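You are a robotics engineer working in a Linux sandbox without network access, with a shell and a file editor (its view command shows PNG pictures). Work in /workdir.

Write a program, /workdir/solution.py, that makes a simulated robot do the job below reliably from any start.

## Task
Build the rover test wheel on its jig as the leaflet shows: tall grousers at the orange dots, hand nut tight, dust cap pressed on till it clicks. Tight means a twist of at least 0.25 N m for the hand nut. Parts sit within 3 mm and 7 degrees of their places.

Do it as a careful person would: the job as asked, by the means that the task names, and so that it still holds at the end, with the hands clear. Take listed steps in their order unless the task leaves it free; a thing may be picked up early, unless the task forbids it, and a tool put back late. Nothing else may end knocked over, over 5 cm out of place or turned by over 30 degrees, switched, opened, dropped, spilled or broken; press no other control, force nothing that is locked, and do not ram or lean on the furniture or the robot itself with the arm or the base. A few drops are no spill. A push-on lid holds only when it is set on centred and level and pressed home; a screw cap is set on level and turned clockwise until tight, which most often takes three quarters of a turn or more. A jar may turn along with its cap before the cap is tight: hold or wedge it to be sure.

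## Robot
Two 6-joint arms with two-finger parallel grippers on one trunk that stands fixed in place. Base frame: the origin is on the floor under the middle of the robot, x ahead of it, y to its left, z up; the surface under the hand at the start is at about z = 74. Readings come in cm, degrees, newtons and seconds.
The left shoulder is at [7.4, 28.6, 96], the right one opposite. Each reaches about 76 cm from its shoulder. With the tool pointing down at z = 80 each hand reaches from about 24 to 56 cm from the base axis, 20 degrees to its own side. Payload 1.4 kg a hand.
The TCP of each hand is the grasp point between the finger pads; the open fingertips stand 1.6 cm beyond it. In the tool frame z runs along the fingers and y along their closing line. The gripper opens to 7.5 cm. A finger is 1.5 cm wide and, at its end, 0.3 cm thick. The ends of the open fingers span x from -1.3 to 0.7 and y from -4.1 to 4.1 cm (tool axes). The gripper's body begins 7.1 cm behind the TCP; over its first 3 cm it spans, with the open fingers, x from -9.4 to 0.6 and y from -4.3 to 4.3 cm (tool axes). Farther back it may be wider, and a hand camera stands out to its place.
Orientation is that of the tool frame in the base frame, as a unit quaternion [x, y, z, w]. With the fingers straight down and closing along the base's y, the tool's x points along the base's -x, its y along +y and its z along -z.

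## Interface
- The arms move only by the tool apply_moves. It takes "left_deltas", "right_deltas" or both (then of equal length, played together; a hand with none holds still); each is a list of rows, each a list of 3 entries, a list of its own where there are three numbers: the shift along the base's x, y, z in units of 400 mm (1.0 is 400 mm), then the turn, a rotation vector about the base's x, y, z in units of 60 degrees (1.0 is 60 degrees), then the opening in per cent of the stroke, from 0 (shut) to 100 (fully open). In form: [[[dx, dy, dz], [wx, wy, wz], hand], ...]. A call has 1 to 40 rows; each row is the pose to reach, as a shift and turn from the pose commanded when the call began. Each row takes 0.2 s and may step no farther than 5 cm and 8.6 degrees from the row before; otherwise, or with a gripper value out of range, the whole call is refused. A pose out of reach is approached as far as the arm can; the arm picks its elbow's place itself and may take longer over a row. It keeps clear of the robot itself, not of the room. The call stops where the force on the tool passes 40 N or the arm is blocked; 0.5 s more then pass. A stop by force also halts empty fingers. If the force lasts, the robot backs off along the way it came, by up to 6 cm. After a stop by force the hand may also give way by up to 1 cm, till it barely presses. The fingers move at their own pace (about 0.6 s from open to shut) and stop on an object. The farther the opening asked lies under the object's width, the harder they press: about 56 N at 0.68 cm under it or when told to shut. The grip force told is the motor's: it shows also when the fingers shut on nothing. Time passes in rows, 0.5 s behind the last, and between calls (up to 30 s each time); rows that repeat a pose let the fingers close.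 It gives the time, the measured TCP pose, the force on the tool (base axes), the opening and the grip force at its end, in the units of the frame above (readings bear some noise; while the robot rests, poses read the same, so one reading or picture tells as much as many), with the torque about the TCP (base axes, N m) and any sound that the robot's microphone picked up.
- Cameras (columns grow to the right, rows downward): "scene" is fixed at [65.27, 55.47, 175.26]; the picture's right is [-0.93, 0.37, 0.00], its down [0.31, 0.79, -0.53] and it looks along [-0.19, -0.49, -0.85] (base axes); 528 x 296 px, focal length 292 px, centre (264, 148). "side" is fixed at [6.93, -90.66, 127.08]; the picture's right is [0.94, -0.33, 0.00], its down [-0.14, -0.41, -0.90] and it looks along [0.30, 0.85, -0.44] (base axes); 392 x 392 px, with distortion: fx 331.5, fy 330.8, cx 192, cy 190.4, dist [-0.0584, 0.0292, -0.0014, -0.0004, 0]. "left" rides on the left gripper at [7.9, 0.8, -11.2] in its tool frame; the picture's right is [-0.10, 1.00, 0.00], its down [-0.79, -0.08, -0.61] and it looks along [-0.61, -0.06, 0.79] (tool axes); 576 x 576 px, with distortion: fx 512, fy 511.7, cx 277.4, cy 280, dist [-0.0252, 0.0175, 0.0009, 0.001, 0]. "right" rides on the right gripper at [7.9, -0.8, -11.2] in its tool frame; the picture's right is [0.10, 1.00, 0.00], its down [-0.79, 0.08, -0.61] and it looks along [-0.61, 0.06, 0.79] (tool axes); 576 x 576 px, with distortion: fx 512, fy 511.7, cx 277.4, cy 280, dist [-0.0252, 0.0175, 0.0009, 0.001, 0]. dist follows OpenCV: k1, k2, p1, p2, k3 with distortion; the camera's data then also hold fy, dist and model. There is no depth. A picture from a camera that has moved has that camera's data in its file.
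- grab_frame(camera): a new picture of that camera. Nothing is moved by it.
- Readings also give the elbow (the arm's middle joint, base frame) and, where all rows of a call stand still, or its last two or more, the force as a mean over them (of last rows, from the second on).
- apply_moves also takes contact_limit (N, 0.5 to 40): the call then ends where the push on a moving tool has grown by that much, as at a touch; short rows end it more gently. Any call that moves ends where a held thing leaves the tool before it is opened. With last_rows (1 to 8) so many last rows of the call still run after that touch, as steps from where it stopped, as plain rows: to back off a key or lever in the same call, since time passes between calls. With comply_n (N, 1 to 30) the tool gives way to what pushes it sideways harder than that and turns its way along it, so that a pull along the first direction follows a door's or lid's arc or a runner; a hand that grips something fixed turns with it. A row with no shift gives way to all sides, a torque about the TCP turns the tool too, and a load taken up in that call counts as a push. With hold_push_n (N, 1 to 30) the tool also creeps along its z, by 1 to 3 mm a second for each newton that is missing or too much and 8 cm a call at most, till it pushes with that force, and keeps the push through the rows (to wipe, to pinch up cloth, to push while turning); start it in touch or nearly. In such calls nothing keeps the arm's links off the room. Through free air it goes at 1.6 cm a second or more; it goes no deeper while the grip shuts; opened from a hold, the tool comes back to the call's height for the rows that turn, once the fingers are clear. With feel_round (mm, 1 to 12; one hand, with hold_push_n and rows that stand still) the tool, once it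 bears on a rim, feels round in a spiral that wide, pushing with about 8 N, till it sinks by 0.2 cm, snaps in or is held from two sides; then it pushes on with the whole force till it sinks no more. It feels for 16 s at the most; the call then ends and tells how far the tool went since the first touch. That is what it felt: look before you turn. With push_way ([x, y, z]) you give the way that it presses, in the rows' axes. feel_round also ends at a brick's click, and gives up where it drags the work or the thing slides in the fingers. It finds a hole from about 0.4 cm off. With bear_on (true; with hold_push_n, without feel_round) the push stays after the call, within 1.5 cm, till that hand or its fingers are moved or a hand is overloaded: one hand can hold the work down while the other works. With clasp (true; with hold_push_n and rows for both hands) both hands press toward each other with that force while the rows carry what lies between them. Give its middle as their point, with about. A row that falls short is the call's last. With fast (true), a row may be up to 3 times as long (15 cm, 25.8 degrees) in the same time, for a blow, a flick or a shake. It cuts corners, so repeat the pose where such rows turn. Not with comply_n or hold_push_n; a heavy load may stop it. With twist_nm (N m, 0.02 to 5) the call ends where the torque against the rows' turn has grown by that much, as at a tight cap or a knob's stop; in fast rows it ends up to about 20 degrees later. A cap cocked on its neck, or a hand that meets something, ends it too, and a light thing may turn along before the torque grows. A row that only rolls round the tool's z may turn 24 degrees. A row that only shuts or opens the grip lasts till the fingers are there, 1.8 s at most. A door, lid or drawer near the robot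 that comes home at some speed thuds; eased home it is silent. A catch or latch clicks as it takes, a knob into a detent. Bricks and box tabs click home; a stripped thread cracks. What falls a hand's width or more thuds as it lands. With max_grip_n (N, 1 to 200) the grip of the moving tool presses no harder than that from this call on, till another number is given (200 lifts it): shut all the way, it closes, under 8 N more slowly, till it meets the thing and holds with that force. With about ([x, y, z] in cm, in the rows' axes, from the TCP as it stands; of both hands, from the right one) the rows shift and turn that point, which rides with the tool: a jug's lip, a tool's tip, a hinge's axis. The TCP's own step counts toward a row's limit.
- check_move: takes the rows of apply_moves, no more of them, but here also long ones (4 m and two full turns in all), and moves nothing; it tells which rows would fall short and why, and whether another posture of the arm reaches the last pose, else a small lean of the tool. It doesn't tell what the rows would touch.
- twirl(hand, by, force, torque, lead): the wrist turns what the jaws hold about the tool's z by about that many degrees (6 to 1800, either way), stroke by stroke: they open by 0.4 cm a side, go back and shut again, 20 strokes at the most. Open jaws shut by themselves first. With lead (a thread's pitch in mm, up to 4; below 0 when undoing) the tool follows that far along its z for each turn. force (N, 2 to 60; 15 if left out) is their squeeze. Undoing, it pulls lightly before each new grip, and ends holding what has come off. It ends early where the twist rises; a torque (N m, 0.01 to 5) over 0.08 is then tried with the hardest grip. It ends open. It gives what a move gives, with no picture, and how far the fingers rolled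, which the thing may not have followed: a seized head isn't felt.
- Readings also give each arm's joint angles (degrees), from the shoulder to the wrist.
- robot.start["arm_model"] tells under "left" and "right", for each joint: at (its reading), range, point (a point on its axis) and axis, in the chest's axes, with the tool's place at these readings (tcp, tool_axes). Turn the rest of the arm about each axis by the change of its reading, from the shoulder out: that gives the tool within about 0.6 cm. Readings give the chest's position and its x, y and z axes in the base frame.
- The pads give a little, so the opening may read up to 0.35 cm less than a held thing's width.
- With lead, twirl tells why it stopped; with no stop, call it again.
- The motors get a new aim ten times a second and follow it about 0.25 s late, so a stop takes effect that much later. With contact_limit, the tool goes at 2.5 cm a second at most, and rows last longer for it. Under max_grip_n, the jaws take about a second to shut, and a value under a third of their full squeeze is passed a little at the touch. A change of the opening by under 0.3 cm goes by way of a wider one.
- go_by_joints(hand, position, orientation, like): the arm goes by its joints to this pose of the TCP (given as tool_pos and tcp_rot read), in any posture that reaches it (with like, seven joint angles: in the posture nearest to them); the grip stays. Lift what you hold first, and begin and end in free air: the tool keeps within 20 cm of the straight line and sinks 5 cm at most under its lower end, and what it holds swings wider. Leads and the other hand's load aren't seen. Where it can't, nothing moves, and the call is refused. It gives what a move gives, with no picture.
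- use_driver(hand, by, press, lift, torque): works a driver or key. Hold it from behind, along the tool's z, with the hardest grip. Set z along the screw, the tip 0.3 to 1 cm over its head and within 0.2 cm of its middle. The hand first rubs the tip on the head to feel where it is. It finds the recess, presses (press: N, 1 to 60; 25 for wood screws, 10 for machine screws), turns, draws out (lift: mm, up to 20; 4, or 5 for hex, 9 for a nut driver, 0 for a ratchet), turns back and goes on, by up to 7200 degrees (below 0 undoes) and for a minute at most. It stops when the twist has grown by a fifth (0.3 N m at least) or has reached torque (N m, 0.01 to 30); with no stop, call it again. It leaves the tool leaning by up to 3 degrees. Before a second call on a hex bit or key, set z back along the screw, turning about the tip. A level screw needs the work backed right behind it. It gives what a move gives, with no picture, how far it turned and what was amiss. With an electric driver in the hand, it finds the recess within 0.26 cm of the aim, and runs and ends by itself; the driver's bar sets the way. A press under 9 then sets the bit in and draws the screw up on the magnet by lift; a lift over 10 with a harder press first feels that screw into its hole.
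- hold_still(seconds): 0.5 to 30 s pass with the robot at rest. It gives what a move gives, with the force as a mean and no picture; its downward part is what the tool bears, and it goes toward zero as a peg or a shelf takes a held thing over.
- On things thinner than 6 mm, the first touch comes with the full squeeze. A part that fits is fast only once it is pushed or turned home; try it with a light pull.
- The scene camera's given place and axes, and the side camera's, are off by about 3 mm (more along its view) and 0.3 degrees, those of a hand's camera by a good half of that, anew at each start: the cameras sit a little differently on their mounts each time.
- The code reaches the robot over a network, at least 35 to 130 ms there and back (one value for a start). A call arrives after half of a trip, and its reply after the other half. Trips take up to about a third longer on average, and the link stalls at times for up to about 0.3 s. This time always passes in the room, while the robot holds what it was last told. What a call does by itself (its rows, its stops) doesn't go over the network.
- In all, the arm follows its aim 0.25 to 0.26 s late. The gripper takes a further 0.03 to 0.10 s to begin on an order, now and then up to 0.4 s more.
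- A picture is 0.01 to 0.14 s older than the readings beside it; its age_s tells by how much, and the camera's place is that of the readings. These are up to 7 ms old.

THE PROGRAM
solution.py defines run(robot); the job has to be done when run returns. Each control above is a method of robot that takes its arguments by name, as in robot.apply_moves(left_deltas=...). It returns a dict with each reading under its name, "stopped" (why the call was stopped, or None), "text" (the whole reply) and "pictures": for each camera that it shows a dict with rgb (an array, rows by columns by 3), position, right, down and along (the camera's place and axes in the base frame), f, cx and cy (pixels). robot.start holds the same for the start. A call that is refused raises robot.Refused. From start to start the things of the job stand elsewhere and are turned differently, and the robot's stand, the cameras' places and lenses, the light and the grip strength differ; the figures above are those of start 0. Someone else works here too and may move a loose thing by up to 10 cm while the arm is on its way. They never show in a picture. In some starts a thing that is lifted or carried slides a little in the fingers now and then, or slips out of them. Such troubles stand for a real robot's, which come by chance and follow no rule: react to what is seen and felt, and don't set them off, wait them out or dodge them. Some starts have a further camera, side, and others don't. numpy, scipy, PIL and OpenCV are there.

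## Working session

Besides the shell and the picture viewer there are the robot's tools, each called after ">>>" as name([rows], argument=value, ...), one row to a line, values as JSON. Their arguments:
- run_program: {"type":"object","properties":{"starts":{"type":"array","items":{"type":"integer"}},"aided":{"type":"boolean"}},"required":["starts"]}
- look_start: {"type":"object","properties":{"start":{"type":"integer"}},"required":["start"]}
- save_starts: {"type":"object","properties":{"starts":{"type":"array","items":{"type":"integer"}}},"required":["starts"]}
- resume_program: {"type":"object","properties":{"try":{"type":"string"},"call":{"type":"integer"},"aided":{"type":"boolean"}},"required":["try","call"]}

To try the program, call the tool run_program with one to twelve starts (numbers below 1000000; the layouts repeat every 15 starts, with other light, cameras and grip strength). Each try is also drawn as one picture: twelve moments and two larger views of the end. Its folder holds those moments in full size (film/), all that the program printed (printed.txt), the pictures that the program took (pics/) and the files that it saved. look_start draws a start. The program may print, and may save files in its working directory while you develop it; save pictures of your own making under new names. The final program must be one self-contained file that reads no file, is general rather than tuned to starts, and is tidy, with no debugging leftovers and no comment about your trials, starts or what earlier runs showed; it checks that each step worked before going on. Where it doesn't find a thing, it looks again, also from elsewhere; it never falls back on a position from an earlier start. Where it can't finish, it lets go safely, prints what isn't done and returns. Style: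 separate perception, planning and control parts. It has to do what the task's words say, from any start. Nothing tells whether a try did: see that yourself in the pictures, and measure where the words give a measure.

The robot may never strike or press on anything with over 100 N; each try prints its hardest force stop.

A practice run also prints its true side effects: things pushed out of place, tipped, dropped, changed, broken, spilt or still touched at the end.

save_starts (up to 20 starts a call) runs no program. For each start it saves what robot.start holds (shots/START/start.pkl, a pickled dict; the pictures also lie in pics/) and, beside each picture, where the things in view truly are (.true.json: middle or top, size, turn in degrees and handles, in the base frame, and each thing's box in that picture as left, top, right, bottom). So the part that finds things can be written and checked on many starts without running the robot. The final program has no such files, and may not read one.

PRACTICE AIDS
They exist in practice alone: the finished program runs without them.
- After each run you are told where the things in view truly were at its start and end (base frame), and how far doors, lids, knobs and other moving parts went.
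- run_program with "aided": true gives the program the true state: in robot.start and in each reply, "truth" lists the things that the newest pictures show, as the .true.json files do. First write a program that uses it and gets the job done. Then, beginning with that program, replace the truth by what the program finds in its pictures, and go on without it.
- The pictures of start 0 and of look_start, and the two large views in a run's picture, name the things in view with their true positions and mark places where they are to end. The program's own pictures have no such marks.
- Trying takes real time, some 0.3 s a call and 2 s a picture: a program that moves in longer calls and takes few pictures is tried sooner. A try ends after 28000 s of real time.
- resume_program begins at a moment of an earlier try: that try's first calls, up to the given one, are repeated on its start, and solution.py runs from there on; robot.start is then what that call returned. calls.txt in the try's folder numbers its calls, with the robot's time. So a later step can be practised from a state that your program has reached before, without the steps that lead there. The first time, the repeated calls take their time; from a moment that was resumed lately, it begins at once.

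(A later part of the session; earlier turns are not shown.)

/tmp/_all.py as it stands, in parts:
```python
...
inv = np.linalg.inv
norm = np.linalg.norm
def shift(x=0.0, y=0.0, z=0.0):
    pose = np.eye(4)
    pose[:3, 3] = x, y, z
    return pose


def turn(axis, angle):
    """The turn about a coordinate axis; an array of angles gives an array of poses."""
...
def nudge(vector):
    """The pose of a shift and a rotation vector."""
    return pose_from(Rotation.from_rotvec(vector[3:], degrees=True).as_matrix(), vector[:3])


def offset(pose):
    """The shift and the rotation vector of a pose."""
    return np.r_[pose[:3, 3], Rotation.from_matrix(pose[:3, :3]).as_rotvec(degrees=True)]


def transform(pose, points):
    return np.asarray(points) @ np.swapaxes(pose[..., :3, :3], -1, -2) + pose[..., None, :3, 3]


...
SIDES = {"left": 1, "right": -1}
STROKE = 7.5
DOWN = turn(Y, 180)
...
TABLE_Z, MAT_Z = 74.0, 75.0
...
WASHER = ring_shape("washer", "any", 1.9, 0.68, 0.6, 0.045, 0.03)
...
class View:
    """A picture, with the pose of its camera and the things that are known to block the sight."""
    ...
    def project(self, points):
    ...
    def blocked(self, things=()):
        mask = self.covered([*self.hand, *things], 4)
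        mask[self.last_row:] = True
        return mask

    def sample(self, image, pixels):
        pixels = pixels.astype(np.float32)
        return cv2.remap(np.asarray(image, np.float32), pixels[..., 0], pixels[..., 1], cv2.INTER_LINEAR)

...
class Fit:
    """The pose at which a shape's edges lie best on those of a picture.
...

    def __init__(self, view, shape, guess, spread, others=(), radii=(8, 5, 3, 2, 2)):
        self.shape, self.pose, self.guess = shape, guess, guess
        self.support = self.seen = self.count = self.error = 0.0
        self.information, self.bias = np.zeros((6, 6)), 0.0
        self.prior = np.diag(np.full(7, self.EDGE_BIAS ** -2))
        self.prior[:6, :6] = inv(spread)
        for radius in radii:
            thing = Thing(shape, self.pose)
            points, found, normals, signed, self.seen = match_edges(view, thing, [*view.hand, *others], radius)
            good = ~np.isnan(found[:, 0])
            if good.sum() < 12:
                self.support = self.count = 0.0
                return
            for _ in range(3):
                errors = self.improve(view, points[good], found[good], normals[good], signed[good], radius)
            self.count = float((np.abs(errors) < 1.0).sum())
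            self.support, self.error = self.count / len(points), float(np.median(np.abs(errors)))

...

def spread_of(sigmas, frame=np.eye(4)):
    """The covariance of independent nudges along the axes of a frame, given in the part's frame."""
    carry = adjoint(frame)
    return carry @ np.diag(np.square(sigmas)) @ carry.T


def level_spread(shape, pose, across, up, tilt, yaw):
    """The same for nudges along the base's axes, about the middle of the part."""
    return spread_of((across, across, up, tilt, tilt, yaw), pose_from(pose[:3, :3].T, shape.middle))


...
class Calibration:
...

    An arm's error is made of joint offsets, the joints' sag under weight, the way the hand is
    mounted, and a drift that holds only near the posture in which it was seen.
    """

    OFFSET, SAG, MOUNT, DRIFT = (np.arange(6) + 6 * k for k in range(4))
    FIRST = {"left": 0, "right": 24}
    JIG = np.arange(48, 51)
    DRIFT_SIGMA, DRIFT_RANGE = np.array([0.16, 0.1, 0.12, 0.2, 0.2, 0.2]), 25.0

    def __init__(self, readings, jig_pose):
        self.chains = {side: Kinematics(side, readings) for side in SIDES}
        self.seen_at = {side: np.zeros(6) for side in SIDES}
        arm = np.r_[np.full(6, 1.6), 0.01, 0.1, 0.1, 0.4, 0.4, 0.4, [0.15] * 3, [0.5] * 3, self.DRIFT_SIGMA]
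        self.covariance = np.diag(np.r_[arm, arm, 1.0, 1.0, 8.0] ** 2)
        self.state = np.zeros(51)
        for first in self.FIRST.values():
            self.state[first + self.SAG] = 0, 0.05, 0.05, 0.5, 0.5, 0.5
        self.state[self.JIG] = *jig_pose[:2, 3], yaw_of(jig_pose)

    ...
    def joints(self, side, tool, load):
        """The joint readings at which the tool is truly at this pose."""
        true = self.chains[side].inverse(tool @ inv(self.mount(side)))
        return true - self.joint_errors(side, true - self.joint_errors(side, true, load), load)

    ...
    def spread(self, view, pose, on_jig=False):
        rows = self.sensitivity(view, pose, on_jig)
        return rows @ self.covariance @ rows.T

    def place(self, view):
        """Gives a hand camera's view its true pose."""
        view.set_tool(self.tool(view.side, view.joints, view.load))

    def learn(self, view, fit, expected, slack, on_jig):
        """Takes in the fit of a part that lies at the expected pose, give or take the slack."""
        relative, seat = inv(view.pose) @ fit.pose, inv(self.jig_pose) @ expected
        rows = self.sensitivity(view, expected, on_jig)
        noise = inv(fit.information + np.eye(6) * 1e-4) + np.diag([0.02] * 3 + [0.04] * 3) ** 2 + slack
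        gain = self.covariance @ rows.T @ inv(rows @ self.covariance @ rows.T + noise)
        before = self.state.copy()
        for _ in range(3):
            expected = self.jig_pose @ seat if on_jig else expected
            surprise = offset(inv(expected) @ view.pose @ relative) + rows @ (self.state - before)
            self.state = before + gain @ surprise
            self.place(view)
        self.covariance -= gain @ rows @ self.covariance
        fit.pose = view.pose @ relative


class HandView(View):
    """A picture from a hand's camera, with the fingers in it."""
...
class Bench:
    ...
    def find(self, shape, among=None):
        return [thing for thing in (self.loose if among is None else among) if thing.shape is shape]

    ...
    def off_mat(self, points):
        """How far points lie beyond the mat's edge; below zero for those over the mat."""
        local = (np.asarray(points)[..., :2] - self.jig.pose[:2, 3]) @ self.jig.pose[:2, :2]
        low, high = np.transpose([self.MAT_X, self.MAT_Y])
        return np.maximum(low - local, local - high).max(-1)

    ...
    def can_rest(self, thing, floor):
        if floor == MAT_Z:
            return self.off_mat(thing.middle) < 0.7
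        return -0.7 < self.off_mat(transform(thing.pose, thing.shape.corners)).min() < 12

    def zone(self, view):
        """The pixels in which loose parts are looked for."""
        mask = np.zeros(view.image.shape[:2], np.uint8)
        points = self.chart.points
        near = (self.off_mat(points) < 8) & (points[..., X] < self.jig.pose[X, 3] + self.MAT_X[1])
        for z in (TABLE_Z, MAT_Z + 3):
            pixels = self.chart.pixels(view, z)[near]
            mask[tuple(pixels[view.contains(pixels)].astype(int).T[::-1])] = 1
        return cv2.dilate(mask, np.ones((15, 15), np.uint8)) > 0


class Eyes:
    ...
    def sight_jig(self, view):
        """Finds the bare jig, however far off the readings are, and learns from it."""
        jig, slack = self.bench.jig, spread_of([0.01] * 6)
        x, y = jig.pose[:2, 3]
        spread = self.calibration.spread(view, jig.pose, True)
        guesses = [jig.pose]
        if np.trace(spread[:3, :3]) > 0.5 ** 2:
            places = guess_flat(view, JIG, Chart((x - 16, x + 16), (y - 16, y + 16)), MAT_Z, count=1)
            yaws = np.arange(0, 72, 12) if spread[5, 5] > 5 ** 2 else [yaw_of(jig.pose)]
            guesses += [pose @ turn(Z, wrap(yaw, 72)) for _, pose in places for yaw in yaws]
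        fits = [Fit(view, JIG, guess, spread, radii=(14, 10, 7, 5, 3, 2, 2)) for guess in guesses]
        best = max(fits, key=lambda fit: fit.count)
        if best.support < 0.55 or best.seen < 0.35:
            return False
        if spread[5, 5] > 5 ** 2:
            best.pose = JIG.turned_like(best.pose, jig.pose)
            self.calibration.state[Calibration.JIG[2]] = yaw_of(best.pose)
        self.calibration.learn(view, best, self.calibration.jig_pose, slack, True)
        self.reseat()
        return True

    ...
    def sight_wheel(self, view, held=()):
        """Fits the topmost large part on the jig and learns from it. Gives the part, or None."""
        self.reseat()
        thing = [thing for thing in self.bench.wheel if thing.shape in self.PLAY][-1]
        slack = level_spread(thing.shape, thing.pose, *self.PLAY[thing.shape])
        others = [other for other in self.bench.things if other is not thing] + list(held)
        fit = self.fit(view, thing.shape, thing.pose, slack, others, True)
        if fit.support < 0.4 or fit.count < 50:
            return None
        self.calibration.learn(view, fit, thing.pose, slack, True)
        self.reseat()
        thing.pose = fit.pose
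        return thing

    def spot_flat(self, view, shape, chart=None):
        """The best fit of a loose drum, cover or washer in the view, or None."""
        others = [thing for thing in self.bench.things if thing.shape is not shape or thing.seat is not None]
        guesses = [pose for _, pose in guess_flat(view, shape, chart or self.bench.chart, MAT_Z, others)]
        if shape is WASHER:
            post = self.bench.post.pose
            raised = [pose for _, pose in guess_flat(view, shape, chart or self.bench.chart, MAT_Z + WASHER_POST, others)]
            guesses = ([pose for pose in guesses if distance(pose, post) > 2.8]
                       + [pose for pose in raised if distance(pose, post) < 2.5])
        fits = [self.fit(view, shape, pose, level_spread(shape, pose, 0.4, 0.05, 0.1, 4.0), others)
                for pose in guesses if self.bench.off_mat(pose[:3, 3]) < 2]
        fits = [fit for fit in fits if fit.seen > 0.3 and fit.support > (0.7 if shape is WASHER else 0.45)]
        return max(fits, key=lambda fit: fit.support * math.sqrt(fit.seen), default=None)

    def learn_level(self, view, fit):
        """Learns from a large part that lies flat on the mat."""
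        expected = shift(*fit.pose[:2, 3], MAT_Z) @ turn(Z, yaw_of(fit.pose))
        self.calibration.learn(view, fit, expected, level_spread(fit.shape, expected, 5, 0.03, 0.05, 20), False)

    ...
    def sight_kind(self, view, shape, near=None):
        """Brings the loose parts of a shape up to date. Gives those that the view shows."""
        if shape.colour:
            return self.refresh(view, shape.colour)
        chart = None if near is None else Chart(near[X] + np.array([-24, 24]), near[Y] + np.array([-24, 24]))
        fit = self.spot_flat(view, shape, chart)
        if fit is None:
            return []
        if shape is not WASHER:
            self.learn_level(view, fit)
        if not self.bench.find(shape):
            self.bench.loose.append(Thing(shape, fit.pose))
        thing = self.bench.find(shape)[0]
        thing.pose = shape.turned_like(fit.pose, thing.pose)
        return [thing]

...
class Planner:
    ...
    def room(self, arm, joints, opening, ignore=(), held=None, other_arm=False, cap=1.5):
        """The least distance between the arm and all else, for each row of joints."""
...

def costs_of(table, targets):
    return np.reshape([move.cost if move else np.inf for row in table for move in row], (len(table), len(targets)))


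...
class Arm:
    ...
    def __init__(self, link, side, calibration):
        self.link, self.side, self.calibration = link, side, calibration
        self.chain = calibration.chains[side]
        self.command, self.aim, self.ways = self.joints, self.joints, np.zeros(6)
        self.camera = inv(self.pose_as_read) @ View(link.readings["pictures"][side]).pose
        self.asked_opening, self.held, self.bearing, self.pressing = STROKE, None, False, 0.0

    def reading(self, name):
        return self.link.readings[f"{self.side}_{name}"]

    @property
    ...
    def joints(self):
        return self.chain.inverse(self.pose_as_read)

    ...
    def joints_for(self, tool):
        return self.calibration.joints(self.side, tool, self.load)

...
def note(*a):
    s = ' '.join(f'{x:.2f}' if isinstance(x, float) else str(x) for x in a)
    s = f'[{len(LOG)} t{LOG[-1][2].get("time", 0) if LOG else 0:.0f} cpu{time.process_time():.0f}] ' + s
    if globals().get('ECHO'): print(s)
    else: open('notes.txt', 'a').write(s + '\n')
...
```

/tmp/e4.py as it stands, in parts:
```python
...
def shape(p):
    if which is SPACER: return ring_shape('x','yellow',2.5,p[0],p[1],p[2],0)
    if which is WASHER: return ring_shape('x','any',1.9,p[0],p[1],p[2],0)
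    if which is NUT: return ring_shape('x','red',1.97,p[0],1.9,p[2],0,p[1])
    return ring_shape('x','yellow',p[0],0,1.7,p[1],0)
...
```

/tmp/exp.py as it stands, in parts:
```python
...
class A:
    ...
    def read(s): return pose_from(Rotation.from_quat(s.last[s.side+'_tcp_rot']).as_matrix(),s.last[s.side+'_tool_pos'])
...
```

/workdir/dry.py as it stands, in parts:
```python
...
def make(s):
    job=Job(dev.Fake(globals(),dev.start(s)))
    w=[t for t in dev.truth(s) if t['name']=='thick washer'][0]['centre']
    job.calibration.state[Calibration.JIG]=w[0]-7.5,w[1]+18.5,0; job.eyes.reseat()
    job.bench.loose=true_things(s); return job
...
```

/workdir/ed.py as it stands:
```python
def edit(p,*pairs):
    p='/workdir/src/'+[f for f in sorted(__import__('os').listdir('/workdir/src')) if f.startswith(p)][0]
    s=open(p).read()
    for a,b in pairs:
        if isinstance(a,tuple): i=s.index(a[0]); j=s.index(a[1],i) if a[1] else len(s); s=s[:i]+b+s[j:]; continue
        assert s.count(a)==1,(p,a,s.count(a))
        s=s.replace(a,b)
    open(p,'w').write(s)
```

View /workdir/v/a.png

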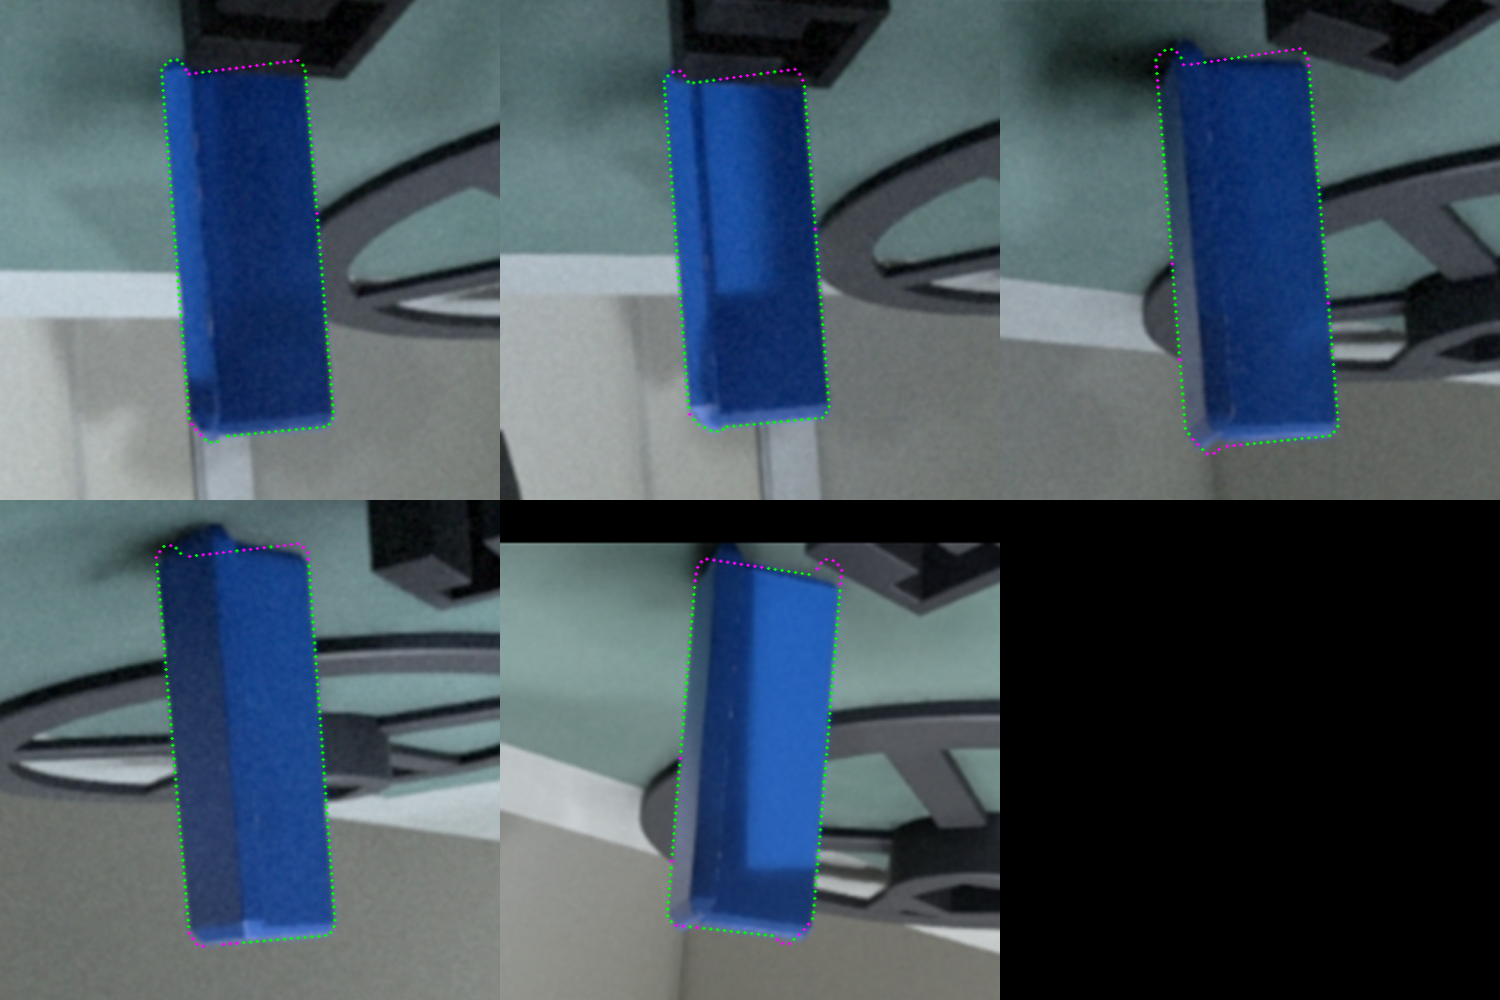

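```bash
cd /workdir && python - <<'E'
from ed import edit
edit('d',("""    def __init__(self, view, shape, guess, spread, others=(), radii=(8, 5, 3, 2, 2)):
        self.shape, self.pose, self.guess = shape, guess, guess
""","""    def __init__(self, view, shape, guess, spread, others=(), radii=(8, 5, 3, 2, 2), start=None):
        self.shape, self.pose, self.guess = shape, guess if start is None else start, guess
"""),
("""def spread_of(sigmas""","""def persist(view, fit, spread, others, good):
    \"\"\"The best of this fit and of new ones begun round about it, till one has good support.\"\"\"
    random = np.random.default_rng(0)
    for _ in range(30):
        if fit.support >= good or fit.seen < 0.1:
            break
        start = fit.pose @ nudge(random.normal(0, (0.7, 0.7, 0.7, 1.5, 1.5, 2.0)))
        other = Fit(view, fit.shape, fit.guess, spread, others, (14, 10, 7, 5, 3, 2, 2), start)
        fit = max(fit, other, key=lambda option: option.count * option.support)
    return fit


def spread_of(sigmas"""))
edit('e',
("""    DRIFT_SIGMA, DRIFT_RANGE = np.array([0.16, 0.1, 0.12, 0.2, 0.2, 0.2]), 25.0
""","""    DRIFT_SIGMA, DRIFT_RANGE = np.array([0.16, 0.1, 0.12, 0.2, 0.2, 0.2]), 25.0
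    SIGMA = np.r_[np.full(6, 1.6), 0.01, 0.1, 0.1, 0.4, 0.4, 0.4, [0.15] * 3, [0.5] * 3, DRIFT_SIGMA]
"""),
("""        arm = np.r_[np.full(6, 1.6), 0.01, 0.1, 0.1, 0.4, 0.4, 0.4, [0.15] * 3, [0.5] * 3, self.DRIFT_SIGMA]
        self.covariance = np.diag(np.r_[arm, arm, 1.0, 1.0, 8.0] ** 2)
""","""        self.covariance = np.diag(np.r_[self.SIGMA, self.SIGMA, 1.0, 1.0, 8.0] ** 2)
"""),
("""        gain = self.covariance @ rows.T @ inv(rows @ self.covariance @ rows.T + noise)
""","""        surprise = offset(inv(expected) @ fit.pose)
        note("    surprise", surprise @ inv(rows @ self.covariance @ rows.T + noise) @ surprise)
        if surprise @ inv(rows @ self.covariance @ rows.T + noise) @ surprise > 60:
            # The filter has been too sure of this arm.
            entries = self.FIRST[view.side] + np.arange(24)
            self.covariance[entries, entries] += 0.1 * self.SIGMA ** 2
        gain = self.covariance @ rows.T @ inv(rows @ self.covariance @ rows.T + noise)
"""),
("""        best = max(fits, key=lambda fit: fit.count)
        if best.support < 0.55 or best.seen < 0.35:
""","""        best = persist(view, max(fits, key=lambda fit: fit.count), spread, (), 0.9)
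        note("  jig", best.support, best.seen)
        if best.support < 0.82 or best.seen < 0.35:
"""),
("""        if fit.support < 0.4 or fit.count < 50:
            return None
""","""        least = 20 if fit.support > 0.7 else 60
        fit = persist(view, fit, slack + 9 * self.calibration.spread(view, thing.pose, True), others, 0.7)
        note("  wheel", fit.support, fit.count, least)
        if fit.support < 0.7 or fit.count < least:
            return None
"""),
("""        return -0.7 < self.off_mat(transform(thing.pose, thing.shape.corners)).min() < 12
""","""        return self.off_mat(transform(thing.pose, thing.shape.corners)).min() > -0.7 and self.off_mat(thing.middle) < 6

    def zone_points(self, spacing, z):
        \"\"\"Points over the mat and over the strip of table before it and beside it.\"\"\"
        step = round(spacing / self.chart.step)
        points = self.chart.points[::step, ::step].reshape(-1, 2)
        points = points[(self.off_mat(points) < 5) & (points[:, X] < self.jig.pose[X, 3] + self.MAT_X[1])]
        return np.c_[points, np.full(len(points), z)]
"""),
(("""        points = self.chart.points
        near = (self.off""","""            mask[tuple"""),"""        for z in (TABLE_Z, MAT_Z + 3):
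            pixels = view.project(self.zone_points(0.25, z))
"""),
("""        fits = [self.fit(view, shape, pose, level_spread(shape, pose, 0.4, 0.05, 0.1, 4.0), others)
                for pose in guesses if self.bench.off_mat(pose[:3, 3]) < 2]
""","""        guesses += [thing.pose for thing in self.bench.find(shape)]
        fits = [self.fit(view, shape, pose, level_spread(shape, pose, 0.4, 0.05, 0.1, 4.0), others)
                for pose in guesses if self.bench.off_mat(pose[:3, 3]) < 2]
        fit = max(fits, key=lambda fit: fit.count * fit.support, default=None)
        if fit and fit.support > 0.25:
            slack = level_spread(shape, fit.guess, 1.0, 0.05, 0.1, 8.0)
            fits.append(persist(view, fit, slack + self.calibration.spread(view, fit.guess), others, 0.7))
"""),
("""        if shape is not WASHER:
            self.learn_level(view, fit)
""","""        self.learn_level(view, fit)
"""),
("""        \"\"\"Learns from a large part that lies flat on the mat.\"\"\"
""","""        \"\"\"Learns from a part that lies flat on the mat, if it is large and shows well.\"\"\"
        if fit.shape is WASHER or fit.support < 0.7:
            return
"""))
edit('g',("""        self.camera = inv(self.pose_as_read) @ View(link.readings["pictures"][side]).pose
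        self.asked_opening, self.held, self.bearing, self.pressing = STROKE, None, False, 0.0
""","""        self.asked_opening, self.held, self.bearing, self.pressing = STROKE, None, False, 0.0
        picture = link.robot.start["pictures"][side]
        self.camera = inv(self.pose_as_read) @ View(picture).pose
        self.first_view = HandView(picture, side, self.joints, self.camera, STROKE, self.load)
"""))
edit('f',("""

def costs_of(table""","""

class Lookout:
    \"\"\"Picks camera poses that show the bench bit by bit, and then again from other sides.\"\"\"

    def __init__(self, planner):
        self.points = planner.bench.zone_points(2.0, MAT_Z + 1.5)
        options = [self.options(planner, arm) for arm in planner.arms]
        self.arms = np.repeat(planner.arms, [len(tools) for tools, _, _ in options])
        self.tools, self.joints, self.sees = (np.concatenate(part) for part in zip(*options))
        self.fresh = np.ones(len(self.tools))

    def options(self, planner, arm):
        \"\"\"An arm's poses over the bench, their joints, and which points each shows clear of the fingers.\"\"\"
        grid = itertools.product(range(-80, 81, 10), (18, 24, 30, 36, 42), (96, 102), range(-60, 61, 30), (-10, 5, 20))
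        foot = shift(*arm.chain.base[:2, 3])
        tools = np.array([foot @ turn(Z, bearing) @ shift(reach, 0, z) @ turn(Z, heading) @ turn(Y, tilt) @ DOWN
                          for bearing, reach, z, heading, tilt in grid])
        tools = tools[(arm.chain.slack(arm.joints_for(tools)) > 6) & (tools[:, Y, 3] * SIDES[arm.side] > -10)]
        tools = tools[planner.room(arm, arm.joints_for(tools), STROKE, cap=4.0) > 3.0]
        view = arm.first_view
        clear = np.pad(~view.blocked()[1:-1, 1:-1], 1)
        margins = cv2.distanceTransform(np.uint8(clear), cv2.DIST_L2, 3)
        local = transform(inv(tools @ arm.camera), self.points)
        margins = view.sample(margins, view.project(transform(view.pose, local)))
        return tools, arm.joints_for(tools), (margins * local[..., Z] / view.focal[0] > 2.8) & (norm(local, axis=2) < 46)

    def tour(self, place=None):
        \"\"\"Arms and poses, each with the area that it shows first; round the place at first, if one is given.\"\"\"
        need, unseen = np.ones(len(self.points)), np.ones(len(self.points), bool)
        if place is not None:
            need += 50 * np.exp(-(norm(self.points[:, :2] - place[:2], axis=1) / 10) ** 2)
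        while True:
            ways = norm(self.joints - [arm.joints for arm in self.arms], axis=1)
            best = int(np.argmax(self.sees @ need * self.fresh / (1 + ways / 400)))
            yield self.arms[best], self.tools[best], 4.0 * (unseen & self.sees[best]).sum()
            unseen &= ~self.sees[best]
            need[self.sees[best]] *= 0.08
            self.fresh *= 1 - 0.8 * np.exp(-(norm(self.joints - self.joints[best], axis=1) / 25) ** 2) * (self.arms == self.arms[best])


def costs_of(table"""))
E
cat > /tmp/a.py <<'E'
import dev,sys,time,warnings; warnings.simplefilter('ignore')
sys.argv=sys.argv[:1]
exec(open('dry.py').read().split("if __name__")[0])
ims=[]
for s in (3,5,9,2):
    job=make(s); t0=time.time(); lo=Lookout(job.planner); print(s,job.bench.jig.pose[:2,3],len(lo.tools),len(lo.points),'coverable',lo.sees.any(0).mean(),time.time()-t0)
    out=[]; cnt=np.zeros(len(lo.points))
    for n,(arm,tool,area) in zip(range(16),lo.tour()):
        out.append('%s%d'%(arm.side[0],area)); k=[i for i in range(len(lo.tools)) if (lo.tools[i]==tool).all()][0]; cnt+=lo.sees[k]
        job.link.readings[arm.side+'_tool_pos']=tool[:3,3]; job.link.readings[arm.side+'_tcp_rot']=Rotation.from_matrix(tool[:3,:3]).as_quat()
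        if n in(7,9,11): out.append('[%.2f]'%(cnt>0).mean())
    print(*out)
E
python /tmp/a.py
```

```text
3 [45.5 -6.8] 2050 969 coverable 1.0 0.8299241065979004
l524 r516 l488 r396 l340 r276 r276 r260 [0.79] l160 r116 [0.86] r96 r88 [0.91] l92 l56 l56 r40
5 [50.5 -1.8] 2050 969 coverable 1.0 0.5605118274688721
l524 r516 l504 l392 r316 r276 l296 r232 [0.79] l228 r144 [0.88] l124 r84 [0.94] l60 r52 l36 l20
9 [50.5  8.2] 2050 969 coverable 1.0 0.6026771068572998
l524 r512 l492 r404 l340 l276 r240 r160 [0.76] r156 l132 [0.83] l132 r132 [0.90] r84 l68 l68 l40
2 [55.5 -6.8] 2050 1020 coverable 1.0 0.5882906913757324
r500 l508 l480 r420 l300 r280 l276 r268 [0.74] r208 r160 [0.83] l148 r120 [0.90] l108 r76 l80 r40
```

```bash
cd /workdir && python - <<'E'
from ed import edit
edit('f',("(18, 24, 30, 36, 42), (96, 102),","(18, 24, 30, 36, 42), (98, 107),"),
("(norm(local, axis=2) < 46)","(norm(local, axis=2) < 50)"),
("""        while True:
            ways = norm(self.joints - [arm.joints for arm in self.arms], axis=1)
            best = int(np.argmax(self.sees @ need * self.fresh / (1 + ways / 400)))
""","""        same_arm = np.ones(len(self.tools), bool)
        while True:
            ways = norm(self.joints - [arm.joints for arm in self.arms], axis=1) + 500 * ~same_arm
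            best = int(np.argmax(self.sees @ need * self.fresh / (1 + ways / 400)))
            same_arm = self.arms == self.arms[best]
"""),
("""            self.fresh *= 1 - 0.8 * np.exp(-(norm(self.joints - self.joints[best], axis=1) / 25) ** 2) * (self.arms == self.arms[best])
""","""            self.fresh *= 1 - 0.8 * same_arm * np.exp(-(norm(self.joints - self.joints[best], axis=1) / 25) ** 2)
"""))
E
python /tmp/a.py
```

```text
3 [45.5 -6.8] 1156 969 coverable 1.0 0.5993702411651611
l640 l560 l364 l372 r556 r320 r240 r152 [0.83] r136 r104 [0.89] l188 l104 [0.96] l40 l20 r36 r28
5 [50.5 -1.8] 1156 969 coverable 1.0 0.5669634342193604
l644 l584 l508 l288 r520 r284 r208 r144 [0.82] l252 l132 [0.92] l68 l44 [0.95] r80 r76 r24 r0
9 [50.5  8.2] 1156 969 coverable 1.0 0.5455739498138428
l632 l616 l456 l464 l256 r460 r188 r140 [0.83] r104 r84 [0.88] l196 l92 [0.95] l52 l32 l28 l24
2 [55.5 -6.8] 1156 1020 coverable 1.0 0.5583615303039551
r628 r580 r488 r320 r280 r244 l492 l316 [0.82] l152 l124 [0.89] l112 l52 [0.93] r136 r28 r28 r20
```

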